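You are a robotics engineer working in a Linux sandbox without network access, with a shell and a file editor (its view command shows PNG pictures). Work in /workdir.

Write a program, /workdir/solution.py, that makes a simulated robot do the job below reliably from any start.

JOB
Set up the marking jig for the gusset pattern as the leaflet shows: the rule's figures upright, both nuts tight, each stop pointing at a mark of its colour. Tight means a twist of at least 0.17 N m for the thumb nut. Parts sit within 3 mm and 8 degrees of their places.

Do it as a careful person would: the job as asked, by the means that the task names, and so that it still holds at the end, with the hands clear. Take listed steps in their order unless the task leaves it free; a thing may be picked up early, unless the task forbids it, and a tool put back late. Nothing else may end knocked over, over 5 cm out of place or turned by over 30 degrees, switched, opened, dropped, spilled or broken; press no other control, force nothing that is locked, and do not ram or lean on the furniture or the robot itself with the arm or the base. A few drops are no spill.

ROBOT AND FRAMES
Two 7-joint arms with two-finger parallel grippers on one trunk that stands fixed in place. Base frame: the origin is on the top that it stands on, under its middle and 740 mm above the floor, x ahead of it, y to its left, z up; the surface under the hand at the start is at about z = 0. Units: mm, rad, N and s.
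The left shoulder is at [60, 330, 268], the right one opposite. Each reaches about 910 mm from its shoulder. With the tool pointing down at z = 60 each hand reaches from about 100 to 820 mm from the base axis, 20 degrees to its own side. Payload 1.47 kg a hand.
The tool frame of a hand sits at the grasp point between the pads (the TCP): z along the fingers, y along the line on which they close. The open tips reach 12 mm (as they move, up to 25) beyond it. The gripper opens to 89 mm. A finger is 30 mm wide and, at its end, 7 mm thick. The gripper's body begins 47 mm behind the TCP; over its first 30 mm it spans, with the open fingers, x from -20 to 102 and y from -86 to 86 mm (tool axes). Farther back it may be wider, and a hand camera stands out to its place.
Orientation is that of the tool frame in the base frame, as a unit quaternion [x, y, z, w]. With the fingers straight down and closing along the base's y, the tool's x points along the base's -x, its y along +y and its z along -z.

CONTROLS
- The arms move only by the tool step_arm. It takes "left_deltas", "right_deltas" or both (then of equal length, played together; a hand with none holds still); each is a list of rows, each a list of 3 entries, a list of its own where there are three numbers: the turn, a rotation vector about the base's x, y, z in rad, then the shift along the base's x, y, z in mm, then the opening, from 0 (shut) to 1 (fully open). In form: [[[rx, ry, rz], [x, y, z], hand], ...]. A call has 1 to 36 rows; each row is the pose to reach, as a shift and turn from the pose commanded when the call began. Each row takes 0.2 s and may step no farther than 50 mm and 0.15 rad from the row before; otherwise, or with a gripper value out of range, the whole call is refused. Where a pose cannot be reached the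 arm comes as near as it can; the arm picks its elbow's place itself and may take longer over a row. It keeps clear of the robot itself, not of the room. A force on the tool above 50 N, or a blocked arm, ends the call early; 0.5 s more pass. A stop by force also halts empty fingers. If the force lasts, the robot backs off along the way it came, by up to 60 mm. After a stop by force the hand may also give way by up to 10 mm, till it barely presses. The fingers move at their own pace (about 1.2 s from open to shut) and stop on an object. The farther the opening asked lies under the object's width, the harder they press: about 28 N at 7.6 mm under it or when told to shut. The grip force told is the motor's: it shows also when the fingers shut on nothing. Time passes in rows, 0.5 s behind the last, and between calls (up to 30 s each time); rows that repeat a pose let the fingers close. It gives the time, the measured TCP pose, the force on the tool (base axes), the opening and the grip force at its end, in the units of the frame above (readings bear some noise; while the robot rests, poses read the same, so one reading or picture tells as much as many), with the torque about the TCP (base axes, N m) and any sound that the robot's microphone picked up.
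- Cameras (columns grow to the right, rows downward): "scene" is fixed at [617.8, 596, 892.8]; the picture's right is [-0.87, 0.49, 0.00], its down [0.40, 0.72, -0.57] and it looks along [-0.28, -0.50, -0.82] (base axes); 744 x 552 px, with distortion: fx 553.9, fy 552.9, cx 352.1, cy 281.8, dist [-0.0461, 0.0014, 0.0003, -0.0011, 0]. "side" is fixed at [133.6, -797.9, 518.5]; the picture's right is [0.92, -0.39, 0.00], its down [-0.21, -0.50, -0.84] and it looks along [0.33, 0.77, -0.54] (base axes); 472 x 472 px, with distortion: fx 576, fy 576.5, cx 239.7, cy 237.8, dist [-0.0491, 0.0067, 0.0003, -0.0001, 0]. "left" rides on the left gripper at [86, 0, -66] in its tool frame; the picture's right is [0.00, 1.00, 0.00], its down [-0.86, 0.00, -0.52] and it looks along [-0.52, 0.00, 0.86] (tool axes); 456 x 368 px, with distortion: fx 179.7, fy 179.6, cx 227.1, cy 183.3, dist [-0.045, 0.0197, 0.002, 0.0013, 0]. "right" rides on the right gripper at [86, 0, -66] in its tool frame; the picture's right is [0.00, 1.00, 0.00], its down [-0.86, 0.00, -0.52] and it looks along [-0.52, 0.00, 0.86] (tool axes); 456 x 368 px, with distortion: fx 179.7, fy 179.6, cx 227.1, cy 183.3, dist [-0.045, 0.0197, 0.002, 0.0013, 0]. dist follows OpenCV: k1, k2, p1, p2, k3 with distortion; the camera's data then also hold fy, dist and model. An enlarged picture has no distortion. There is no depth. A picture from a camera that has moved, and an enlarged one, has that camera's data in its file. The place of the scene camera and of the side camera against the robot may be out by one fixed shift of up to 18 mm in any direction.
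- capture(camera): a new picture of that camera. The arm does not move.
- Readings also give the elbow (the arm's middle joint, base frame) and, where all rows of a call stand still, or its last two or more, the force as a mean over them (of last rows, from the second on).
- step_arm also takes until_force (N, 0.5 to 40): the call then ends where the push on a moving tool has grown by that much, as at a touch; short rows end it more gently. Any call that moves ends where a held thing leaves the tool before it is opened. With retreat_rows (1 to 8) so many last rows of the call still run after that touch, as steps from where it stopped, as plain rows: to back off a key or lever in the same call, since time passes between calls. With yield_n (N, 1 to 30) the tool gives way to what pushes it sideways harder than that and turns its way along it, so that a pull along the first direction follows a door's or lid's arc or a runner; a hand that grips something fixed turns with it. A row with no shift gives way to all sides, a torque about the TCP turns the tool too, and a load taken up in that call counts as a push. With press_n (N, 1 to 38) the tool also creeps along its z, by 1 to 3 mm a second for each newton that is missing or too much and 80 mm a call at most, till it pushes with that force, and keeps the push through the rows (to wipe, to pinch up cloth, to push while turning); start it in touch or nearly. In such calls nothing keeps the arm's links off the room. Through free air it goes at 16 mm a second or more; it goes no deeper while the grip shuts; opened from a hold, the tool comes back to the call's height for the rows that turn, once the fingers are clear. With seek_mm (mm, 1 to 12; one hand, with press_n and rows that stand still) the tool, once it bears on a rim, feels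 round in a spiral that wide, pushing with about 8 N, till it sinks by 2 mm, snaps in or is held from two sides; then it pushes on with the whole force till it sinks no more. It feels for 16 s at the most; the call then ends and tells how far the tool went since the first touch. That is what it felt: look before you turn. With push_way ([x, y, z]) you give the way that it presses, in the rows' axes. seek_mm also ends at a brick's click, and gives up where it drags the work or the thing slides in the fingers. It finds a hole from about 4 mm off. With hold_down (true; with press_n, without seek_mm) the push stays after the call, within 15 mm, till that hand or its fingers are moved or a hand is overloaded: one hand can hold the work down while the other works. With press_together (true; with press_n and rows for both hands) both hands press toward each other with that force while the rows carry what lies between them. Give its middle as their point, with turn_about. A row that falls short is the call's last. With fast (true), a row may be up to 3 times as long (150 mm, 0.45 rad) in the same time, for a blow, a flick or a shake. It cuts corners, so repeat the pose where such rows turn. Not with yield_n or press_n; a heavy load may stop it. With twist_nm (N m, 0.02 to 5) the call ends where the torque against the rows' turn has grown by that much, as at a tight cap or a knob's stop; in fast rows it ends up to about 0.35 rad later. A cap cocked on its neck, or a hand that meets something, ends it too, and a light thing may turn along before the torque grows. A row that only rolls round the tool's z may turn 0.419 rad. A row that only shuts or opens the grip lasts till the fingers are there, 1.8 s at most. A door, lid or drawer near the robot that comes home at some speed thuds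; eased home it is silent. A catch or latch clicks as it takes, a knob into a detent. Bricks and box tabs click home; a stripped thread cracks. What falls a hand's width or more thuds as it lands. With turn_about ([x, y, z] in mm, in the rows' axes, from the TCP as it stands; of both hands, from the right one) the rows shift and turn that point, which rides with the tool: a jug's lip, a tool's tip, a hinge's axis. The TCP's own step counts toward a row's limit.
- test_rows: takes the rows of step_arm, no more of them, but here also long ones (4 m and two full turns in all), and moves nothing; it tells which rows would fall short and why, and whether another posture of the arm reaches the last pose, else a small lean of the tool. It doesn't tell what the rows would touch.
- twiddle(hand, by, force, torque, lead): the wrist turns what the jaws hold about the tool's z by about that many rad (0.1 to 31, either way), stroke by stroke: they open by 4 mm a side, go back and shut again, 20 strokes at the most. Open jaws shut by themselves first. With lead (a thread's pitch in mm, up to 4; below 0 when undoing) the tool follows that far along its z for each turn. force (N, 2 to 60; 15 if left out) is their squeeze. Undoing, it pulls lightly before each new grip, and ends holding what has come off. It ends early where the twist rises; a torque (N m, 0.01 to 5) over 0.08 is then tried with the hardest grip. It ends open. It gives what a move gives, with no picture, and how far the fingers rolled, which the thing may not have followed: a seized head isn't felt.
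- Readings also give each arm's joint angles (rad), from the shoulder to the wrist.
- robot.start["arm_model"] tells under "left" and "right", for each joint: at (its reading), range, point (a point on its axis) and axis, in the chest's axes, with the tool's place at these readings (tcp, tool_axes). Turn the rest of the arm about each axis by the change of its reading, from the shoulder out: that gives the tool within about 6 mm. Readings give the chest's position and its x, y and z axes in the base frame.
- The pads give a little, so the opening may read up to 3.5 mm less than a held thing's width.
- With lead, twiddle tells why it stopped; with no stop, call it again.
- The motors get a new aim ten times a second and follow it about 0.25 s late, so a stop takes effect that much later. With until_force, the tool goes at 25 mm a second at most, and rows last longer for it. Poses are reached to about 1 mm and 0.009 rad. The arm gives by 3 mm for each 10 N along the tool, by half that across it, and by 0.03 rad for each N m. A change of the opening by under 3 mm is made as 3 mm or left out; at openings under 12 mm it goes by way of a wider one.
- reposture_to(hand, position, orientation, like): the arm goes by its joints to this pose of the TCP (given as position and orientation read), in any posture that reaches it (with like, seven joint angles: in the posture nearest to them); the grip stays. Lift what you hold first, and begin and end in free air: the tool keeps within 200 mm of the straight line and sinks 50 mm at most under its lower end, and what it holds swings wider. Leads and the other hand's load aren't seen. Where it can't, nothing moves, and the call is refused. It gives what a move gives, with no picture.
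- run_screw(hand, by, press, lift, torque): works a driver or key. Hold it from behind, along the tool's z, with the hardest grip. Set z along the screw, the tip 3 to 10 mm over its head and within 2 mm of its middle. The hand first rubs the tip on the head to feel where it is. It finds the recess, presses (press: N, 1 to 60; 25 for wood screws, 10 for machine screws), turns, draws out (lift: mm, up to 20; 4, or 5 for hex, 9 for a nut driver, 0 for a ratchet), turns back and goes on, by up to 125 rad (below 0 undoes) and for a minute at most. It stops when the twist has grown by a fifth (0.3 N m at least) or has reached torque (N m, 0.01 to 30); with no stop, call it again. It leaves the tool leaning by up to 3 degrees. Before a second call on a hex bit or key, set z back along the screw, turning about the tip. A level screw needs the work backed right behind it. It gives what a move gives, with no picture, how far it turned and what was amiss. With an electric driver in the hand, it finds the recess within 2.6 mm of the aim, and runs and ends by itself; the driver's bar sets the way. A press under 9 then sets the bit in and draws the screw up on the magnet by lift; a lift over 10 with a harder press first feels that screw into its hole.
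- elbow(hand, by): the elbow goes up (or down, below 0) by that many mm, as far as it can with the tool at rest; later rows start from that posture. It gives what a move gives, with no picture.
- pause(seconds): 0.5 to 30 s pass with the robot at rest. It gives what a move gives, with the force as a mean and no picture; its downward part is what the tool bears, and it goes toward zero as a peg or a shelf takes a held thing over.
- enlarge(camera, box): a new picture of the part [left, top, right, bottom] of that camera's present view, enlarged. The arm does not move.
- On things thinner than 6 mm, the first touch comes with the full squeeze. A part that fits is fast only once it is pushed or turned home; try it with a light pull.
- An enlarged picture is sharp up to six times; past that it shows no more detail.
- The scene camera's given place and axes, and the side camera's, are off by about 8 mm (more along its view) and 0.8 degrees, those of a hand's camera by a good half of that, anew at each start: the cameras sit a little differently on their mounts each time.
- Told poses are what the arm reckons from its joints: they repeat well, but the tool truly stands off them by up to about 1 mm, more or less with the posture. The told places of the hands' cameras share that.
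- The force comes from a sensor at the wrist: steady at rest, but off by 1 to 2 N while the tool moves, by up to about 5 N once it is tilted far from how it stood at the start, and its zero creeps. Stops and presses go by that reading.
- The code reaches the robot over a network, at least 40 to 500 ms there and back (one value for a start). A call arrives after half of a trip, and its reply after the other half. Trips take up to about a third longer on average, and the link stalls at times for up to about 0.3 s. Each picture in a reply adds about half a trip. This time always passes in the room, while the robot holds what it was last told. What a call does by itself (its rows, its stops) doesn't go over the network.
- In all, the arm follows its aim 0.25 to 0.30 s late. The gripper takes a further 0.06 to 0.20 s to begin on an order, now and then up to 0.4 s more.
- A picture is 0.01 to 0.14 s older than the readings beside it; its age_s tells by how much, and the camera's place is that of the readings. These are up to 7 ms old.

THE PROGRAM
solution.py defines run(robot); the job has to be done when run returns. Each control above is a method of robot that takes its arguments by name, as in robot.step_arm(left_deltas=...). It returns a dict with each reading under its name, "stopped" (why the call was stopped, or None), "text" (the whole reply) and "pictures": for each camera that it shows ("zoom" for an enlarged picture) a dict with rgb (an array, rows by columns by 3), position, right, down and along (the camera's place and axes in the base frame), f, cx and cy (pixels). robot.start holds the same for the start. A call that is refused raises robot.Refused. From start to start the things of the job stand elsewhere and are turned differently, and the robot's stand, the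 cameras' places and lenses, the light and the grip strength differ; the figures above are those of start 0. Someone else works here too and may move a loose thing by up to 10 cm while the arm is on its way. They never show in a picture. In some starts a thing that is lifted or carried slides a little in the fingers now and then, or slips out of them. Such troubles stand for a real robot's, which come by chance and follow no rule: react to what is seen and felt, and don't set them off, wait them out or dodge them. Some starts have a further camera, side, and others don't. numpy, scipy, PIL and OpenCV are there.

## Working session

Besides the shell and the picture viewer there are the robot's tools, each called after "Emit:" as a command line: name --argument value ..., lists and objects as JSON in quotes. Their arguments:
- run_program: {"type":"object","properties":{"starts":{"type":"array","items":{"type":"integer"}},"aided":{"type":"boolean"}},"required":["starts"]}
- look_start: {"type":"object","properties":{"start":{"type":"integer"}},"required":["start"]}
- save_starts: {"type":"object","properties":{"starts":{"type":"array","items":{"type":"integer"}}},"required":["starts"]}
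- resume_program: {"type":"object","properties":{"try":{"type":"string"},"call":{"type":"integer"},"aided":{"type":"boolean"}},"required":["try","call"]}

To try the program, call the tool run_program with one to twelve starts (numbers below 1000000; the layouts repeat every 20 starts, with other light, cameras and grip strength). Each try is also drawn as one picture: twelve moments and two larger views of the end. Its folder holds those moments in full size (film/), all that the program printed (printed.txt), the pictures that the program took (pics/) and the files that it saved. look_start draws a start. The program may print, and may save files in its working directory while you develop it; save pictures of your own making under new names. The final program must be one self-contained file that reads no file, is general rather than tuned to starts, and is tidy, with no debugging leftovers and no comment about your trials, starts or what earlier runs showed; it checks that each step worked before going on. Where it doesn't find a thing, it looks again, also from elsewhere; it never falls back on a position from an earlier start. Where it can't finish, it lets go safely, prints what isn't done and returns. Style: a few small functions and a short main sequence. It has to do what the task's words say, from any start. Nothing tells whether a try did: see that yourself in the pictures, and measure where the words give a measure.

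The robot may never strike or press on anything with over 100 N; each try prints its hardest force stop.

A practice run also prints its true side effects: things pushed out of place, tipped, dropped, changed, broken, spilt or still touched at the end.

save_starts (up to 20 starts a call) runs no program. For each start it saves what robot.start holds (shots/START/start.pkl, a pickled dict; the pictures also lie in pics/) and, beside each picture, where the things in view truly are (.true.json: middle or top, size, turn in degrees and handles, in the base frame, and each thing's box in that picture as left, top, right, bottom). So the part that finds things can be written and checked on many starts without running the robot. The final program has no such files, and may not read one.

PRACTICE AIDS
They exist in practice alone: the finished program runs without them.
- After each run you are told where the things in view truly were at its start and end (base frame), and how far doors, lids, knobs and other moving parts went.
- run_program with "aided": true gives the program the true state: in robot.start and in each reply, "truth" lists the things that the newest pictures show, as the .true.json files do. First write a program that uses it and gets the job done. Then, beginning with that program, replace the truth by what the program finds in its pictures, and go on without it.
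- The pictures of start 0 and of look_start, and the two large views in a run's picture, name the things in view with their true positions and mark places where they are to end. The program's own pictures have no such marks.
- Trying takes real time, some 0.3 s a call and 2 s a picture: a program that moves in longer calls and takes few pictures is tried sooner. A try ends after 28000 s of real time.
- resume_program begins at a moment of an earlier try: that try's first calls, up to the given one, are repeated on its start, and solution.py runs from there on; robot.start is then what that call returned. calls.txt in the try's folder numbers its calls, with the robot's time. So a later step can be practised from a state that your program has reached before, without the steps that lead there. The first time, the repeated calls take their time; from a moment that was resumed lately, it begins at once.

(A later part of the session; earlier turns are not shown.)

```bash
cd /workdir; cat src/a_geom.py src/b_shapes.py src/c_view.py
```

```text
"""Set up the gusset marking jig as its leaflet shows."""
import contextlib
import copy
import functools
import itertools
import operator
from dataclasses import dataclass

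import cv2
import numpy as np
from scipy.spatial import ConvexHull
from scipy.spatial.transform import Rotation

# ---------------------------------------------------------------- poses (4 x 4, mm)

X, Y, Z = np.eye(3)
inv = np.linalg.inv
norm = np.linalg.norm
first = operator.itemgetter(0)


def pose(shift=(0, 0, 0), turn=(0, 0, 0)):
    T = np.eye(4)
    T[:3, :3] = cv2.Rodrigues(np.array(turn, float))[0]
    T[:3, 3] = shift
    return T


def flat(x, y, z=0.0, yaw=0.0):
    return pose((x, y, z), (0, 0, yaw))


def frame(origin, y_axis, z_axis):
    T = pose(origin)
    T[:3, :3] = np.c_[np.cross(y_axis, z_axis), y_axis, z_axis]
    return T


def apply(T, points):
    return np.asarray(points, float) @ T[:3, :3].T + T[:3, 3]


def shifted(T, shift):
    return pose(shift) @ T


def yaw_of(T):
    return np.arctan2(T[1, 0], T[0, 0])


def turn_between(A, B):
    """Rotation vector, in base axes, that turns A into B."""
    return Rotation.from_matrix(B[:3, :3] @ A[:3, :3].T).as_rotvec()


def gap(A, B):
    """Distance (mm) and angle (degrees) between two poses."""
    return norm(A[:3, 3] - B[:3, 3]), np.degrees(norm(turn_between(A, B)))


def unit(v):
    return v / (norm(v, axis=-1, keepdims=True) + 1e-12)


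def lifted(T, height):
    return shifted(T, (0, 0, height))


def backed(tool, distance):
    return tool @ pose((0, 0, -distance))


def lean_of(tool):
    """How many degrees the tool is off pointing straight down."""
    return np.degrees(np.arccos(np.clip(-tool[2, 2], -1, 1)))


def distinct(directions):
    """The directions without those that repeat or oppose an earlier one."""
    return directions[~np.triu(abs(directions @ directions.T) > 0.999, 1).any(0)]


# ---------------------------------------------------------------- shapes made of convex solids

class Solid:
    """A convex body: its corners, its face planes and its edges with their two faces."""

    def __init__(self, corners):
        self.corners = np.array(corners, float)
        hull = ConvexHull(self.corners)
        self.planes = np.unique(hull.equations.round(4), axis=0)
        self.edges = []
        for i, neighbours in enumerate(hull.neighbors):
            for k, j in enumerate(neighbours):
                normals = hull.equations[[i, j], :3]
                if j > i and normals[0] @ normals[1] < 0.9999:
                    self.edges.append((*self.corners[np.delete(hull.simplices[i], k)], *normals))
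        self.faces = distinct(self.planes[:, :3])
        self.runs = distinct(unit(np.array([b - a for a, b, *_ in self.edges])))
        self.centre = (self.corners.min(0) + self.corners.max(0)) / 2
        self.radius = norm(self.corners - self.centre, axis=1).max()

    def distance(self, points):
        """Negative inside; outside it is never more than the true distance."""
        return (points @ self.planes[:, :3].T + self.planes[:, 3]).max(-1)

    def hides(self, eye, points):
        at_eye = self.planes[:, :3] @ eye + self.planes[:, 3] + 0.2
        at_end = points @ self.planes[:, :3].T + self.planes[:, 3] + 0.2
        cross = at_eye / (at_eye - at_end + 1e-12)
        enter = np.where(at_eye > 0, np.where(at_end < 0, cross, 2), 0).max(1)
        leave = np.where((at_eye <= 0) & (at_end > 0), cross, 1).min(1)
        return enter < leave


def box(xs, ys, zs):
    return Solid(list(itertools.product(xs, ys, zs)))


def circle(x, y, z, radius, n=24):
    a = np.arange(n) * 2 * np.pi / n
    return np.c_[x + radius * np.cos(a), y + radius * np.sin(a), np.full(n, z)]


def rectangle(x, y, z, half_x, half_y):
    return np.array([[x + i * half_x, y + j * half_y, z] for i, j in ((-1, -1), (1, -1), (1, 1), (-1, 1))])


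def turned(profile, x=0, y=0, n=24):
    """A round solid from (radius, height) pairs."""
    return Solid(np.vstack([circle(x, y, z, r, n) for r, z in profile]))


def along(a, b, spacing):
    n = max(1, round(norm(b - a) / spacing))
    return a + np.outer((np.arange(n) + 0.5) / n, b - a)


class Shape:
    """Solids, and closed outlines drawn on them, sampled along their edges."""

    def __init__(self, solids, outlines=(), spacing=1.5, downward=()):
        self.solids = solids
        self.corners = np.vstack([s.corners for s in solids])
        self.centre = (self.corners.min(0) + self.corners.max(0)) / 2
        self.radius = norm(self.corners - self.centre, axis=1).max()
        edges = [e for s in solids for e in s.edges]
        for loops, normal in ((outlines, Z), (downward, -Z)):
            edges += [(a, b, normal, normal) for loop in loops for a, b in zip(loop, np.roll(loop, -1, 0))]
        samples = np.array([[p, unit(b - a), n0, n1] for a, b, n0, n1 in edges
                            for p in along(a, b, max(spacing, norm(b - a) / 40))])
        self.points, self.tangents, self.normals = samples[:, 0], samples[:, 1], samples[:, 2:]
        bend = (samples[:, 2] * samples[:, 3]).sum(1)
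        self.sharp = (bend < 0.85) | (bend > 0.9999)

    def distance(self, points):
        return np.min([s.distance(points) for s in self.solids], 0)

    def hides(self, eye, points):
        hidden = np.zeros(len(points), bool)
        rays = unit(points - eye)
        for s in self.solids:
            near = np.flatnonzero(norm(np.cross(rays, s.centre - eye), axis=1) < s.radius)
            if len(near):
                hidden[near] |= s.hides(eye, points[near])
        return hidden

    def visible(self, eye):
        """Indices of the edge samples that show from the eye, and which of them are silhouette."""
        facing = np.einsum('nkj,nj->nk', self.normals, unit(eye - self.points)) > 0.02
        rim = facing[:, 0] != facing[:, 1]
        seen = np.flatnonzero(rim | (facing.all(1) & self.sharp))
        seen = seen[~self.hides(eye, self.points[seen])]
        return seen, rim[seen]


def separation(a, A, b, B):
    """The width of the widest slab between two solids at these poses; negative if they overlap."""
    T = inv(A) @ B
    across = np.cross(a.runs[:, None], b.runs @ T[:3, :3].T).reshape(-1, 3)
    axes = np.vstack([a.faces, b.faces @ T[:3, :3].T, unit(across[norm(across, axis=1) > 0.05])])
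    one, other = a.corners @ axes.T, apply(T, b.corners) @ axes.T
    return np.maximum(one.min(0) - other.max(0), other.min(0) - one.max(0)).max()


class Space:
    """The room that some things take up."""

    def __init__(self, things):
        self.bodies = [(solid, thing.pose) for thing in things for solid in thing.shape.solids]
        corners = [apply(T, solid.corners) for solid, T in self.bodies]
        self.low, self.high = np.array([c.min(0) for c in corners]), np.array([c.max(0) for c in corners])

    def clearance(self, shape, T, enough, hopeless=-np.inf):
        """How far the shape keeps off the things; exact only between hopeless and enough."""
        least = enough
        for solid in shape.solids:
            corners = apply(T, solid.corners)
            gaps = np.maximum(self.low - corners.max(0), corners.min(0) - self.high).max(1)
            for k in np.flatnonzero(gaps < least):
                least = min(least, max(gaps[k], separation(solid, T, *self.bodies[k])))
                if least < hopeless:
                    return least
        return least


# ---------------------------------------------------------------- the things of the job

SLOTS = 25.4 * np.arange(-5, 6)


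def block(x, y, half_x, half_y, bottom, top):
    return box((x - half_x, x + half_x), (y - half_y, y + half_y), (bottom, top))


def peg(y=0):
    return Solid(np.vstack([rectangle(0, y, 1, 4, 6), rectangle(0, y, -9.8, 4, 6), rectangle(0, y, -12, 2.5, 4.5)]))


def tray():
    return ([block(0, 0, 159.5, 109.5, 0, 7)] + [block(0, y, 159.5, 2, 0, 11) for y in (-107.5, 107.5)]
            + [block(x, 0, 2, 109.5, 0, 11) for x in (-157.5, 157.5)])


def line(a, b):
    return np.array([a, b], float)


def flips(middle, *quarters):
    """Turns about a point, each given in quarter turns about x, y and z."""
    return [pose(middle) @ pose(turn=np.multiply(q, np.pi / 2)) @ inv(pose(middle)) for q in quarters]


def fingertip(opening):
    """How far the fingertips reach beyond the TCP."""
    return np.sqrt(55 ** 2 - (opening / 2 - 8.94) ** 2) - 29.64


@functools.cache
def hand_shape(opening, shut_to=None, wrist=True):
    """The hand in its tool frame, fingers first; they include the way that they go in shutting to a width."""
    half, inner = opening / 2, (shut_to or opening) / 2
    tip = max(fingertip(opening), fingertip(2 * inner))
    solids = []
    for s in (-1, 1):
        knuckle = ((half + 3, tip - 40), (half + 18, tip - 42), (min(half + 50, 88), tip - 66), (50, -75), (10, -47))
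        solids += [box((-15.3, 15.3), (s * inner, s * (half + 7)), (tip - 40, tip)),
                   box((-8.5, 8.5), (s * (half + 1), s * (half + 13.5)), (tip - 45, tip - 8)),
                   Solid([(x, s * y, z) for x in (-14, 14) for y, z in knuckle])]
    solids.append(Solid(np.vstack([rectangle(0, 0, -47, 25, 52), rectangle(0, 0, -150, 38, 52)])))
    if wrist:
        camera = ((92, -61), (107, -84), (86, -104), (30, -128), (66, -78))
        solids += [Solid([(x, y, z) for y in (-16, 16) for x, z in camera]), block(-43, 0, 14, 18, -120, -80),
                   turned(((50, -140), (50, -270)), n=12)]
    return Shape(solids, spacing=4)


WRIST = Shape([turned(((30, -180), (70, -215), (82, -250), (60, -295)), 42, 0, 12)], spacing=20)
JIG = Shape([block(0, 0, 190, 72, 0, 20), turned(((9, 20), (9, 32)), 172, -45)]
            + [turned(((3, 20), (3, 34), (2, 35)), x, 23, 12) for x in (-168, 168)]
            + [turned(((2.5, 20), (2.5, 26), (1.35, 28)), x, y, 12) for x, y in ((-142, -23), (142, -35))],
            [rectangle(x, 52, 20, 4.3, 6.3) for x in SLOTS]
            + [rectangle(-165, y, 20, 4.4, 6.4) for y in (-25, -55)] + [circle(172, -45, 32, 5.5)], spacing=3)
LEFT_TRAY = Shape(tray() + [block(-110, -79, 14, 14, 7, 31), block(-20, -79, 29.7, 12.8, 7, 21)]
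                  + [block(x, y, 4.8, 20, 7, 21) for x in (-100, 100) for y in (-19, 59)]
                  + [turned(((r, 7), (r, top)), x, -79, 8) for x in (70, 130) for r, top in ((7, 13), (2.6, 23))],
                  [rectangle(x, -79, 21, 6.4, 4.4) for x in (-35, -5)], spacing=3)
RIGHT_TRAY = Shape(tray() + [block(37.5, 25, 14.7, 62.5, 7, 21), block(113.7, 0, 14.7, 87.5, 7, 21)],
                   [rectangle(x, y, 21, 6.4, 4.4) for x in (37.5, 113.7) for y in (-75, -25, 25, 75)][1:], spacing=3)
LEAFLET = Shape([Solid([(x, y, z) for y in (-210, 210) for x, z in ((0, 0), (0, 5), (154, 270), (300, 0))])], spacing=5)
TABLE = Shape([box((-200, 1000), (-900, 900), (-100, 0))])
WALL = Shape([box((205, 300), (-1500, 1500), (0, 1500))])  # from the leaflet's foot
TRUNK = Shape([turned(((55, 0), (55, 85)), n=12), block(-10, 0, 90, 26, 75, 113),
               turned(((25, 100), (25, 700)), -15, 0, 8)]
              + [turned(((r, 0), (r, top)), 60, y, 12) for y in (-330, 330) for r, top in ((67, 15), (52, 330))],
              spacing=20)


@dataclass(eq=False)
class Kind:
    """A kind of loose part. Its frame has z up and its origin on the face that it sits on in the jig."""
    name: str
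    count: int
    shape: Shape
    colours: tuple         # its own, then those of its trim
    waists: list = ()      # boxes that can be gripped: middle, half sizes, the axis to shut along, and a cost
    likeness: int = 1      # how many turns about z leave it the same
    rests: list = ()       # for putting it aside: directions that may point up, each with how far it may then drop
    entry: float = 0.0     # how far above its seat it meets the jig's studs, pins or slots
    slack: tuple = (0, 0)  # how far short a finger's touch may stop the hand in taking and in fitting it
    release: float = -1.5  # down to what height over its seat it is lowered, unless something touches first
    lean: float = 62.0     # how many degrees the hand may lean in fitting it
    bite: float = 0.0      # how far under a flat strip the fingertips reach to hold it by its edges
    squeeze: float = 8.0   # how far under its width the fingers are told to shut
    leeway: float = 2.3    # how far off its place it may be seen to sit
    marks: tuple = ()      # points where the trim's colours tell its ends apart
    twins: list = ()       # turns that leave its body where it is and move only what stands out from it

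    def turns(self):
        return [flat(0, 0, 0, 2 * np.pi * k / self.likeness) for k in range(self.likeness)]


RULE = Kind(
    "rule", 1,
    Shape([block(0, 0, 180, 15, 0, 3)],
          [circle(x, 0, 3, 3.6) for x in (-168, 168)] + [line((x, -14, 3), (x, 14, 3)) for x in (-160, -152.4)]
          + [line((x, y, 3), (x, y + 5, 3)) for x in SLOTS for y in (-10, 9.5)]),
    colours=("pale", "red"), marks=[(-156.2, y, 3) for y in (-8, 0, 8)],
    entry=15, slack=(2, 8), release=8, lean=45, bite=6.5, squeeze=2.5, leeway=5)
PATTERN = Kind(
    "pattern", 1,
    Shape([block(0, 0, 152.4, 29, 0, 2)],
          [circle(-142, 0, 2, 3.1), circle(142, -12, 2, 3.1), line((0, -27, 2), (0, 18, 2))]
          + [circle(x, -4, 2, 23.2, 48) for x in (-85, 108)]),
    colours=("cream", "red", "gold", "blue"), marks=[(x, 25.5, 2) for x in SLOTS],
    entry=8, slack=(2, 8), lean=45, bite=3.7, squeeze=2.5, leeway=4)
NUT = Kind(
    "nut", 2,
    Shape([turned(((11.3, 3.8), (12, 4.5), (12, 13.2), (11.3, 13.9))), turned(((7.3, 0), (7.3, 5)))],
          [circle(0, 0, 13.9, 3.5)], downward=[circle(0, 0, 0, 3.5)]),
    colours=("gold", "cream", "pale"), likeness=24, twins=flips((0, 0, 8.85), 2 * X),
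    waists=[((0, 0, 8.9), (3, 12, 4.4), 1, 0), ((0, 0, 6.95), (5, 5, 6.95), 2, 1)],
    rests=[(up, 5.5) for up in (Z, X, -X)], entry=6, lean=1, leeway=4.8)
FENCE = Kind(
    "fence", 1, Shape([block(0, 0, 10.75, 27.75, 0.2, 17.9), peg(-15), peg(15)]),
    colours=("dark", "pale"), likeness=2, twins=flips((0, 0, 9.05), Y, 2 * Y, -Y),
    waists=[((0, 0, 9), (10.75, 16, 8.8), 0, 0), ((0, 0, 9), (10.75, 27.75, 8.8), 1, 0.3),
            ((7.6, 0, 9), (3.1, 16, 8.85), 2, 1)],
    rests=[(Z, 0), (X, 4), (-X, 4), (-Z, 0)], entry=12)
STOP = Shape([block(0, 0, 7.8, 9.75, 0.3, 19.8), peg(),
              Solid([(x, y, z) for z in (4.8, 9) for x, y in ((-5.9, -9.6), (5.9, -9.6), (0, -18.8))])])
STOPS = [Kind(
    f"{name} stop", count, STOP,
    colours=(colour,), twins=flips((0, 0, 10.05), X, 2 * X, -X, 2 * Y, 2 * Z, 2 * unit(Y + Z), 2 * unit(Y - Z)),
    waists=[((0, 0, 10), (7.8, 9.75, 9.75), 0, 0), ((0, 0, 14.7), (7.8, 9.75, 5.1), 1, 0),
            ((0, 0, 3.9), (3, 4.5, 15.9), 2, 1), ((0, -4.5, 6.9), (0.5, 14.25, 0.5), 1, 2)],
    rests=[(Z, 0), (X, 4), (-X, 4), (-Y, 4), (-Z, 0)], entry=12)
    for name, colour, count in (("red", "red", 3), ("yellow", "gold", 2), ("blue", "blue", 2))]
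SQUARE = Kind(
    "try square", 1,
    Shape([box((-33.5, 37.9), (12.1, 25.3), (0.5, 18.7)), box((-38, 38), (10.6, 27), (0, 1)),
           box((-38, -21.6), (-27.3, 12), (0, 1))], [circle(x, 18.6, 18.7, 2.7, 12) for x in (-20, 24)]),
    colours=("brown", "table", "dark", "gold"), twins=flips((2.2, 18.7, 0), 2 * Z),
    waists=[((0, 18.7, 11), (14, 6.6, 7.7), 1, 0), ((2.2, 18.7, 11), (35.7, 6.6, 7.7), 0, 1.5)], rests=[(Z, 0)])
WEIGHT = Kind(
    "weight", 2,
    Shape([turned(((20.6, 0), (20.6, 14.3), (7, 15.3))), turned(((6.8, 14), (6.8, 26))),
           turned(((9.6, 25), (9.6, 35.3), (8.6, 36.3)))]),
    colours=("gold", "cream", "pale"), likeness=24,
    waists=[((0, 0, 30), (3, 9.6, 5.5), 1, 0), ((0, 0, 8), (4, 20.6, 6.3), 1, 0.3)], rests=[(Z, 0)])
PENCIL = Kind(
    "pencil", 1, Shape([turned(((3.9, 0), (3.9, 90), (0.3, 108)), n=12)]),
    colours=("green", "wood", "dark"), marks=[(0, 0, z) for z in (94, 96, 98)], likeness=24,
    waists=[((0, 0, 70), (3, 3.7, 14), 1, 0)], rests=[(X, 3), (-X, 3)], entry=26, lean=85, leeway=16)
KINDS = [RULE, PATTERN, PENCIL, FENCE, SQUARE, WEIGHT, *STOPS, NUT]


@dataclass(eq=False)
class Thing:
    """Something on the bench. A part has a kind, and a place in the jig's frame once it is fitted."""
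    shape: Shape
    pose: np.ndarray
    kind: Kind = None
    place: np.ndarray = None
    moves: int = 0

    @property
    def centre(self):
        return apply(self.pose, self.shape.centre)

    def distance(self, points):
        return self.shape.distance(apply(inv(self.pose), points))

    def sinks_into(self, other):
        return Space([other]).clearance(self.shape, self.pose, 0) < -4.5


# ---------------------------------------------------------------- pictures

MOUNT = frame((86.3, 0, -67), unit(np.array([-0.8561, 0, -0.5168])), unit(np.array([-0.5168, 0, 0.8561])))


# Materials in light and shade, against the jig's grey: log(red / green), log(blue / green), log(brightness).
COLOURS = {
    "table": [(-0.09, 0.11, -0.35), (-0.11, 0.13, -0.8), (-0.22, 0.21, -0.4), (-0.2, 0.18, -1.1)],
    "pale": [(0, 0, 0.1), (0, 0, -0.25), (0.04, 0, 0.25), (0.08, -0.05, 0.3), (0.06, -0.03, -0.1)],
    "cream": [(0.1, -0.2, 0.25), (0.11, -0.2, -0.05)],
    "wood": [(0.24, -0.3, -0.25), (0.28, -0.36, -0.8), (0.32, -0.44, -1.2), (0.2, -0.26, 0.1), (0.14, -0.17, -0.5)],
    "dark": [(0.06, 0.01, -0.6), (0.03, 0.02, -1.3), (0.12, -0.08, -1.3)],
    "brown": [(0.39, -0.18, -0.3), (0.41, -0.29, -1.0), (0.49, -0.39, -1.35)],
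    "red": [(0.8, -0.05, -0.3), (1.15, -0.15, -0.9), (0.85, -0.3, -0.9)],
    "gold": [(0.27, -0.72, -0.2), (0.29, -1.1, -0.2), (0.42, -1.0, -0.9), (0.13, -0.45, 0.4), (0.3, -0.68, -0.9)],
    "blue": [(-0.3, 0.41, -0.2), (-0.5, 0.52, -0.9), (-0.18, 0.36, -0.85), (-0.02, 0.25, -0.8)],
    "green": [(-0.65, -0.57, -1.0), (-0.25, -0.52, -0.8)],
}
NAMES = np.array([name for name, shades in COLOURS.items() for _ in shades])
SHADES = np.array([shade for shades in COLOURS.values() for shade in shades], 'f4') * np.float32((1, 1, 0.22))
TABLE_GREY = (0.60, 0.67, 0.76)


def told_camera(picture):
    T = pose(picture["position"])
    T[:3, :3] = Rotation.from_matrix(np.c_[picture["right"], picture["down"], picture["along"]]).as_matrix()
    return T


def fill(mask, pixels):
    cv2.fillConvexPoly(mask, cv2.convexHull((pixels.clip(-9000, 9000) * 16).astype('i4')), 1, shift=4)


class View:
    """An undistorted picture of a hand's camera, with the pose and opening of that hand."""

    def __init__(self, picture, tool, mount, opening, grey):
        self.rgb = np.ascontiguousarray(picture["rgb"])
        self.f, self.centre = picture["f"], np.array([picture["cx"], picture["cy"]])
        self.tool, self.mount, self.opening, self.grey = tool, mount, opening, grey
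        self.size = np.array(self.rgb.shape[1::-1])

    def smooth(self):
        return cv2.GaussianBlur(self.rgb.astype('f4'), (0, 0), 0.8)

    def shades(self):
        """For each pixel, the nearest of the known shades."""
        light = np.log(self.smooth / np.float32(self.grey) + 0.04)
        tint = np.dstack([light[..., 0] - light[..., 1], light[..., 2] - light[..., 1], 0.22 * light.mean(2)])
        return (2 * tint @ SHADES.T - (SHADES ** 2).sum(1)).argmax(2).astype('u1')

    def coloured(self, *names):
        return np.isin(NAMES, names).astype('f4')[self.shades]

    def silhouette(self, solids, T):
        mask = np.zeros(self.size[::-1], 'u1')
        for solid in solids:
            fill(mask, self.project(apply(T, solid.corners)))
        return mask

    @property
    def camera(self):
        return self.tool @ self.mount

    @property
    def eye(self):
        return self.camera[:3, 3]

    def pixels(self, local):
        """Pixels of points given in the camera's frame."""
        return self.centre + self.f * local[..., :2] / np.maximum(local[..., 2:], 1.0)

    def project(self, points):
        return self.pixels(apply(inv(self.camera), points))

    def holds(self, pixels, margin=2):
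        return ((pixels >= margin) & (pixels < self.size - 1 - margin)).all(-1)
```

```bash
cd /workdir; cat src/d_fit.py src/d_search.py
```

```text
# ---------------------------------------------------------------- fitting shapes to pictures

def hidden(view, points, others):
    """Which points the hand or the other things keep from the camera; those that sink in a little still show."""
    covered, hand = np.zeros(len(points), bool), hand_shape(round(view.opening), wrist=False)
    for shape, T in [(hand, view.tool)] + [(o.shape, lifted(o.pose, -2)) for o in others]:
        back = inv(T)
        covered |= shape.hides(apply(back, view.eye), apply(back, points))
    return covered


def outline(shape, T, view, others):
    """The edge samples that show in the view: points, weights (near ones count more), pixels and normals."""
    seen, rim = shape.visible(apply(inv(T), view.eye))
    points = apply(T, shape.points[seen])
    pixels = view.project(points)
    keep = np.flatnonzero(view.holds(pixels, 3))
    keep = keep[~hidden(view, points[keep], others)]
    tangents = unit(view.project(points + 0.1 * shape.tangents[seen] @ T[:3, :3].T) - pixels)
    nearness = norm(points[keep] - view.eye, axis=1) ** -2
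    weights = np.where(rim, 1, 0.6)[keep] * nearness * len(keep) / (nearness.sum() + 1e-12)
    return shape.points[seen][keep], weights, pixels[keep], tangents[keep, ::-1] * (1, -1)


def sample(image, pixels):
    return cv2.remap(image, pixels.astype('f4'), None, cv2.INTER_LINEAR, borderMode=cv2.BORDER_REPLICATE)


def nearest_edges(view, pixels, normals, reach):
    """How far along its normal each pixel finds an edge, and how clear that edge is (0 to 1)."""
    steps = np.arange(-np.ceil(reach) - 1, np.ceil(reach) + 1.1, 0.5)
    grid = pixels[:, None] + steps[:, None] * normals[:, None]
    profile = np.mean([sample(view.smooth, grid + k * normals[:, None, ::-1] * (1, -1)) for k in (-1.5, 0, 1.5)], 0)
    slope = norm(profile[:, 2:] - profile[:, :-2], axis=2) / (profile.mean((1, 2))[:, None] + 20)
    before, here, after, steps = slope[:, :-2], slope[:, 1:-1], slope[:, 2:], steps[2:-2]
    merit = ((here >= after) & (here > before)) * np.clip(here / 0.08 - 0.15, 0, 1) * np.exp(-(steps / reach) ** 2)
    best = np.arange(len(pixels)), merit.argmax(1)
    return steps[best[1]] + ((before - after) / (before - 2 * here + after - 1e-9))[best] / 4, merit[best]


def best_slide(view, pixels, normals, reach):
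    """The shift in the picture, up to the reach, that lays the outline on the most edges."""
    image = cv2.GaussianBlur(np.log(view.smooth + 20), (0, 0), max(1, reach / 16))
    steps = np.linspace(-reach, reach, 25)
    shifts = np.array(list(itertools.product(steps, steps)))
    every = len(pixels) // 300 + 1
    grid, step = pixels[::every] + shifts[:, None], normals[::every] * max(1, reach / 16)
    slope = norm(sample(image, grid + step) - sample(image, grid - step), axis=2)
    return shifts[(np.tanh(slope / 0.25).mean(1) - 0.04 * (norm(shifts, axis=1) / reach) ** 2).argmax()]


def adjust(shape, views, model, spread, reaches, others=(), slides=()):
    """Parameters, expected within their spread of zero, for which the shape's edges meet the pictures' edges.

    model(parameters) gives the shape's pose and the cameras' mount. In the first rounds the outline slides as a
    whole, by up to the slides (mm); the reaches (mm) then narrow the search for each edge.
    """
    spread = np.asarray(spread, float)
    x = np.zeros(len(spread))
    for slide, reach in [(slide, reaches[0]) for slide in slides] + [(0, reach) for reach in reaches]:
        T, mount = model(x * spread)
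        varied = [model((x + 0.01 * step) * spread) for step in np.eye(len(x))]
        rows = []
        for view in views:
            view.mount = view.mount if mount is None else mount
            points, weights, pixels, normals = outline(shape, T, view, others)
            if len(points) < 8:
                continue
            scale = view.f / norm(apply(T, points) - view.eye, axis=1)
            shift = best_slide(view, pixels, normals, slide * scale.mean()) if slide else np.zeros(2)
            offsets, merits = nearest_edges(view, pixels + shift, normals, max(reach * scale.mean(), 1.5))
            moved = [view.pixels(apply(inv(view.camera if m is None else view.tool @ m) @ P, points))
                     for P, m in varied]
            slopes = np.einsum('knj,nj->nk', np.array(moved) - pixels, normals) / 0.01
            rows.append(np.c_[slopes / scale[:, None], (offsets + normals @ shift) / scale,
                              weights * merits * 100 / max(len(points), 40)])
        if not rows:
            break
        J, misses, weights = np.vstack(rows)[:, :-2], *np.vstack(rows)[:, -2:].T
        step = np.zeros(len(x))
        for width in (slide + reach) * np.array((1, 1 / 2, 1 / 3, 1 / 3)):
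            weighed = J.T * weights / (1 + ((misses - J @ step) / width) ** 2)
            step = np.linalg.solve(weighed @ J + np.eye(len(x)), weighed @ misses - x)
        x = x + step
    return model(x * spread)


def nudged(shape, T, step, axes=np.eye(4)):
    """The pose shifted (mm) and turned about the shape's middle (degrees) along the axes."""
    turn = pose(turn=axes[:3, :3] @ np.radians(step[3:]))
    return shifted(turn @ shifted(T, -apply(T, shape.centre)), apply(T, shape.centre) + axes[:3, :3] @ step[:3])


def fit(shape, T, views, spread, others=(), slides=(), reaches=(2.5, 1.5, 1, 0.7, 0.7), axes=np.eye(4)):
    """Refine a pose. The spread is what is expected of shifts (mm) and turns (degrees) along the axes."""
    return adjust(shape, views, lambda step: (nudged(shape, T, step, axes), None), spread, reaches, others, slides)[0]


def calibrate(jig, views):
    """The jig's pose and the camera's mount from views of the jig that one hand took from several sides."""
    def model(x):
        return jig @ flat(*x[:2], 0, np.radians(x[2])), MOUNT @ pose(x[3:6], np.radians(x[6:]))
    return adjust(JIG, views, model, (8, 8, 2, 6, 6, 6, 0.5, 0.5, 0.5), (3, 2, 1.5, 1, 0.7, 0.7), slides=(16, 12, 8))


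def edge_match(shape, T, views, others=()):
    """The share of the shape's visible edges that the pictures show."""
    merits, weights = [np.zeros(1)], [np.ones(1)]
    for view in views:
        points, weight, pixels, normals = outline(shape, T, view, others)
        if len(points):
            reach = max(1.5, 0.8 * view.f / norm(apply(T, points).mean(0) - view.eye))
            merits.append(nearest_edges(view, pixels, normals, reach)[1])
            weights.append(weight)
    return np.average(np.concatenate(merits), weights=np.concatenate(weights))


# ---------------------------------------------------------------- finding things by their colours

CELL = 2.0
PLAN = np.dstack(np.meshgrid(np.arange(84, 760, CELL), np.arange(-860, 860, CELL), 20.0, indexing="ij"))
SURE = 0.62


def grey_of(views):
    """What the jig's grey looks like to this camera, told from the bench top, the bluest large surface."""
    bench = PLAN[40:220:3, 200:660:3].reshape(-1, 3)
    seen = np.vstack([sample(v.smooth, v.project(bench)[None])[0][v.holds(v.project(bench))] for v in views])
    blueness = seen[:, 2] / (seen[:, 0] + 1)
    return np.median(seen[blueness > np.percentile(blueness, 70)], 0) / TABLE_GREY


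def covered_by(view, things):
    mask = view.silhouette(hand_shape(round(view.opening), wrist=False).solids[:6], view.tool)
    for thing in things:
        mask |= view.silhouette(thing.shape.solids, thing.pose)
    return mask


def from_above(views, images, masked, unseen):
    """What the views' images show at each cell of the plan, taken from the view that sees the cell most steeply."""
    values, best = np.full(PLAN.shape[:2], unseen), np.full(PLAN.shape[:2], np.inf)
    for view, image in zip(views, images):
        blind = cv2.dilate(covered_by(view, masked), np.ones((5, 5), 'u1'))
        pixels = view.project(PLAN)
        slant = norm(PLAN[..., :2] - view.eye[:2], axis=2) / view.eye[2]
        better = view.holds(pixels) & (slant < best)
        column, row = pixels[better].round().astype(int).T
        better[better] = clear = blind[row, column] == 0
        values[better], best[better] = image[row[clear], column[clear]], slant[better]
    return values


def plan_of(views, masked=()):
    """The names of the colours on the bench."""
    return np.append(NAMES, "")[from_above(views, [view.shades for view in views], masked, len(NAMES))]


def find_table(plan):
    """Which cells of the plan lie on the bench top, which is 1.2 m wide."""
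    share = np.convolve((plan == "table").mean(0), np.ones(round(1200 / CELL)), "same")
    return abs(PLAN[..., 1] - PLAN[0, share.argmax(), 1]) < 585


def find_rectangle(share, half_x, half_y):
    """The flat pose of the rectangle that covers most of the share and has least of it just outside."""
    share = cv2.resize(share.astype('f4'), None, fx=0.5, fy=0.5, interpolation=cv2.INTER_AREA)
    middle = round((np.hypot(half_x, half_y) + 20) / (2 * CELL))
    found = []
    for yaw in np.radians(np.arange(0, 180, 2.5)):
        inner, outer = np.zeros((2, 2 * middle + 1, 2 * middle + 1), 'f4')
        for mask, margin in ((inner, 0), (outer, 14)):
            corners = apply(flat(0, 0, 0, yaw), rectangle(0, 0, 0, half_x + margin, half_y + margin))
            fill(mask, corners[:, 1::-1] / (2 * CELL) + middle)
        score = cv2.filter2D(share, -1, inner / inner.sum() - 0.6 * (outer - inner) / (outer - inner).sum(),
                             borderType=cv2.BORDER_CONSTANT)
        found.append((score.max(), *PLAN[::2, ::2].reshape(-1, 3)[score.argmax(), :2], yaw))
    _, x, y, yaw = max(found)
    return flat(x + CELL / 2, y + CELL / 2, 0, yaw)


def find_strip(kind, views, others, region):
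    """The rough pose of the pattern or the rule in a region of the plan. The rule is brighter than the pale jig."""
    share = region & (plan_of(views, [o for o in others if o.kind or o.shape is LEAFLET]) == kind.colours[0])
    for jig in (other for other in others if other.shape is JIG and kind is RULE):
        light = from_above(views, [(view.smooth / view.grey).mean(2) for view in views], (), 0.0)
        on_jig = share & (jig.distance(PLAN) < 8)
        share &= ~on_jig | (light > 1.08 * np.median(np.append(light[on_jig], 0)))
    return lifted(find_rectangle(share, *kind.shape.corners.max(0)[:2]), 15)


def find_leaflet(views):
    """The pose at which the foot of the leaflet's face is pale and the bench before and beside it is not."""
    maps = [cv2.blur(view.coloured("pale"), (3, 3)) - 0.5 for view in views]

    def paleness(poses, inset):
        front = [(inset, y, 5 + max(inset, 0) * 1.7) for y in np.linspace(-200, 200, 12)]
        points = np.array(front + [(x, y, 5 + x * 1.7) for x in (4, 8, 12, 16) for y in (inset - 210, 210 - inset)])
        pixels = [view.project(points @ poses[:, :3, :3].swapaxes(1, 2) + poses[:, None, :3, 3]) for view in views]
        seen = np.array([view.holds(p) for view, p in zip(views, pixels)])
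        return ((np.array(list(map(sample, maps, pixels))) * seen).sum(0) / np.maximum(seen.sum(0), 1)).mean(1)

    def best(around, xs, ys, yaws, insets):
        poses = np.array([around @ flat(x, y, 0, np.radians(yaw)) for x, y, yaw in itertools.product(xs, ys, yaws)])
        return poses[sum(paleness(poses, inset) - paleness(poses, -inset) for inset in insets).argmax()]
    rough = best(np.eye(4), range(420, 700, 7), range(-400, 400, 8), range(-6, 7, 2), (7,))
    return best(rough, range(-8, 9, 2), range(-10, 11, 2), np.arange(-2, 2.1, 0.5), (2, 5))


def find_blobs(share, radius, count):
    """The middles of up to so many patches on the plan, the thickest first."""
    share = cv2.morphologyEx(share.astype('u1'), cv2.MORPH_CLOSE, cv2.getStructuringElement(cv2.MORPH_ELLIPSE, (5, 5)))
    depth = cv2.distanceTransform(share, cv2.DIST_L2, 5) * CELL
    places = []
    while len(places) < count and depth.max() > 3.5:
        near = norm(PLAN - PLAN.reshape(-1, 3)[depth.argmax()], axis=2) < max(radius, depth.max() + 14)
        places.append(np.average(PLAN[near], 0, depth[near] ** 2))
        depth[near] = 0
    return places


def match(kind, T, views, others=()):
    """How well the pictures bear out a pose, from 0 to 1: by the edges, and by the colour on each side of them."""
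    inside, outside = [[(0, 1)]], [[(0, 1)]]
    same_colour = [other for other in others if (other.kind.colours[0] if other.kind else "pale") == kind.colours[0]]
    for view in views:
        points, weights, pixels, normals = outline(kind.shape, T, view, others)
        if len(points):
            step = normals * max(2, 1.3 * view.f / norm(apply(T, points).mean(0) - view.eye))
            probes = np.vstack([pixels + step, pixels - step])[None]
            within = sample(view.silhouette(kind.shape.solids, T), probes)[0] > 0
            alike = covered_by(view, same_colour)
            own, trim = (sample(view.coloured(*names), probes)[0] for names in (kind.colours[:1], kind.colours[1:]))
            inside.append(np.c_[own + 0.7 * trim, np.tile(weights, 2)][within])
            outside.append(np.c_[own * (sample(alike, probes)[0] == 0), np.tile(weights, 2)][~within])
    right, wrong = (np.average(shares[:, 0], weights=shares[:, 1]) for shares in map(np.vstack, (inside, outside)))
    return np.sqrt(right * (1 - wrong) * edge_match(kind.shape, T, views, others))


def evidence(kind, T, views, others):
    """What speaks for a pose: edges that show add to it and others take off; the rim needs the kind's colours."""
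    total = 0
    for view in views:
        points, _, pixels, normals = outline(kind.shape, T, view, others)
        if len(points):
            scale = view.f / norm(apply(T, points).mean(0) - view.eye)
            step = normals * max(2, 0.7 * scale)
            probes = np.array([pixels + step, pixels - step])
            inner = sample(view.silhouette(kind.shape.solids, T), probes).min(0)
            own = np.maximum(inner, sample(view.coloured(*kind.colours), probes).max(0))
            total += (own * nearest_edges(view, pixels, normals, max(1.5, 0.6 * scale))[1] - 0.2).sum()
    return total


def better_twin(kind, T, views, others, margin):
    """A pose that looks much like this one but is borne out better by more than the margin; else None."""
    rivals = [T @ twin for twin in kind.twins if not sunk(kind.shape, T @ twin, others)]
    scores = [evidence(kind, T, views, others) + margin] + [evidence(kind, R, views, others) for R in rivals]
    return [None, *rivals][np.argmax(scores)]


def marks_seen(colours, points, views):
    """For each point, the share of the views that show one of the colours there."""
    pixels = [view.project(points) for view in views]
    seen = sum(sample(view.coloured(*colours), p[None])[0] * view.holds(p) for view, p in zip(views, pixels))
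    return seen / np.maximum(sum(view.holds(p) for view, p in zip(views, pixels)), 1)


def standing_on(up):
    """The shortest turn that brings this direction to the vertical."""
    return pose(turn=Rotation.align_vectors([Z], [up])[0].as_rotvec())


def bearing(kind, T):
    """The part's axes as far as its likeness lets them be told."""
    x = T[:3, 0]
    return np.r_[T[:3, 2], x if kind.likeness == 1 else np.outer(x, x).ravel() * 0.7 * (kind.likeness == 2)]


@functools.cache
def attitudes(kind):
    """Rotations that cover all distinct ways in which the kind can lie."""
    ups = [unit(np.array(u)) for u in itertools.product((-1, 0, 1), repeat=3) if any(u)]
    slants = itertools.product((-1, 1), (-0.41, 0.41), (0,))
    ups += [unit(np.array(u)) for slant in slants for u in itertools.permutations(slant)]
    if kind.likeness > 2:
        ups = [(np.sin(a), 0, np.cos(a)) for a in np.radians(np.arange(0, 181, 15))]
    found = {}
    for up, yaw in itertools.product(ups, np.radians(np.arange(0, 360, 15))):
        R = flat(0, 0, 0, yaw) @ standing_on(up)
        found.setdefault(tuple((bearing(kind, R).round(3) + 0.0).ravel()), R)
    return list(found.values())


def guesses(kind, place, views, others, count=100):
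    """The poses near the place whose silhouettes best cover what else has the kind's colour."""
    shape = kind.shape
    cell = min(shape.radius / 15, 2.2)
    half, wander = int(shape.radius / cell) + 2, max(20, 0.8 * shape.radius)
    across, heights = np.arange(-wander, wander, 1.7 * cell), np.arange(4, 30 + wander, 1.7 * cell)
    centres = np.array(list(itertools.product(place[0] + across, place[1] + across, heights)))
    sides = []
    for view in views:
        ray = unit(place - view.eye)
        axes = frame(place, unit(np.cross(ray, X)), ray)[:3, :2].T
        spots = ((centres - place) @ axes.T / cell).round().astype(int)
        span = abs(spots).max()
        steps = cell * np.arange(-span - half, span + half + 1)
        pixels = view.project(place + np.dstack(np.meshgrid(steps, steps)) @ axes)
        signed = view.coloured(*kind.colours[:1]) + view.coloured(*kind.colours) - 1
        signed[covered_by(view, [o for o in others if o.kind]) > 0] = -0.2
        sides.append((axes, sample(signed, pixels) * view.holds(pixels), (spots + span) @ (1, 2 * span + 1)))
    scored = []
    for R in attitudes(kind):
        total = np.where(centres[:, 2] + ((shape.corners - shape.centre) @ R[2, :3]).min() < -2, -np.inf, 0)
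        for axes, signed, spots in sides:
            mask = np.zeros((2 * half + 1, 2 * half + 1), 'f4')
            for solid in shape.solids:
                fill(mask, (solid.corners - shape.centre) @ R[:3, :3].T @ axes.T / cell + half)
            total = total + cv2.matchTemplate(signed, mask, cv2.TM_CCORR).ravel()[spots]
        scored.append((total.max(), pose(centres[total.argmax()]) @ R @ pose(-shape.centre)))
    best = []
    for _, T in sorted(scored, key=first, reverse=True):
        if len(best) < count and all(norm(bearing(kind, T) - bearing(kind, B)) > 0.3 for B in best):
            best.append(T)
    return best


def sunk(shape, T, others):
    """Whether a part at this pose would reach into the bench, or have its middle under the face of a board."""
    middle = apply(T, shape.centre) + 3 * Z
    under = any(o.shape.solids[0].distance(apply(inv(o.pose), middle)) < 0 for o in others if not o.kind)
    return under or apply(T, shape.corners)[:, 2].min() < -4


def best_fit(kind, starts, views, others, spread=(3, 3, 3, 12, 12, 12), axes=np.eye(4), least=6):
    """The match and the pose of the best fit from these starts; a good one ends the trying after the least number."""
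    best = 0, starts[0]
    for rank, T in enumerate(starts):
        T = fit(kind.shape, T, views, spread, others, (3,) * (rank % 2), (2.5, 1.5, 1, 1, 0.7), axes)
        merit = 0 if sunk(kind.shape, T, others) else match(kind, T, views, others)
        if kind.marks and len(views) > 2:
            merit *= 0.7 + min(0.3, 0.7 * marks_seen(kind.colours[1:], apply(T, kind.marks), views).mean())
        best = max(best, (merit, T), key=first)
        if (best[0] > 0.82 and rank + 1 >= least) or (best[0] < 0.5 and rank >= 30):
            break
    return best


def refit(kind, T, views, others, spread, axes=np.eye(4)):
    """The match and the pose of a part that is expected within about the spread of this pose."""
    steps = [np.zeros(6)] * 2 + [sign * step for step in np.diag(spread) if norm(step) > 1.9 for sign in (1, -1)]
    return best_fit(kind, [nudged(kind.shape, T, step, axes) for step in steps], views, others, spread, axes, least=2)


def locate(kind, place, views, others, hint=None):
    """The match and the pose of what looks most like a part of this kind near the place."""
    if kind in (RULE, PATTERN):
        best = 0, hint
        for rough in (hint, find_strip(kind, views, others, norm(PLAN - place, axis=2) < 280)):
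            starts = [flat(*rough[:2, 3], z, yaw_of(rough) + turn) @ flat(x, 0)
                      for z, x, turn in itertools.product((21, 4), (0, -14, 14), (0, np.pi))]
            starts = [fit(kind.shape, T, views, (8, 8, 6, 3, 3, 3), others, (16, 8), (3,)) for T in starts]
            best = max(best, best_fit(kind, starts, views, others, (2, 2, 2, 2, 1, 1), rough, least=2), key=first)
    else:
        best = best_fit(kind, [hint] * (hint is not None) + guesses(kind, place, views, others), views, others)
        for _ in range(2):
            if 0.4 < best[0] < 0.85:
                best = max(best, refit(kind, best[1], views, others, (3, 3, 3, 9, 9, 9)), key=first)
        twin = better_twin(kind, best[1], views, others, 0)
        if twin is not None:
            best = refit(kind, twin, views, others, (1, 1, 1, 3, 3, 3))
    merit, T = best
    up = T[:3, :3] @ unit(T[2, :3] * (abs(T[2, :3]) > 0.14))
    level = nudged(kind.shape, T, np.r_[0, 0, 0, np.degrees(np.cross(up, Z))])
    levelled = refit(kind, level, views, others, (1.5, 1.5, 1.5, 0.1, 0.1, 1.5))
    return levelled if levelled[0] > merit - 0.025 else best
```

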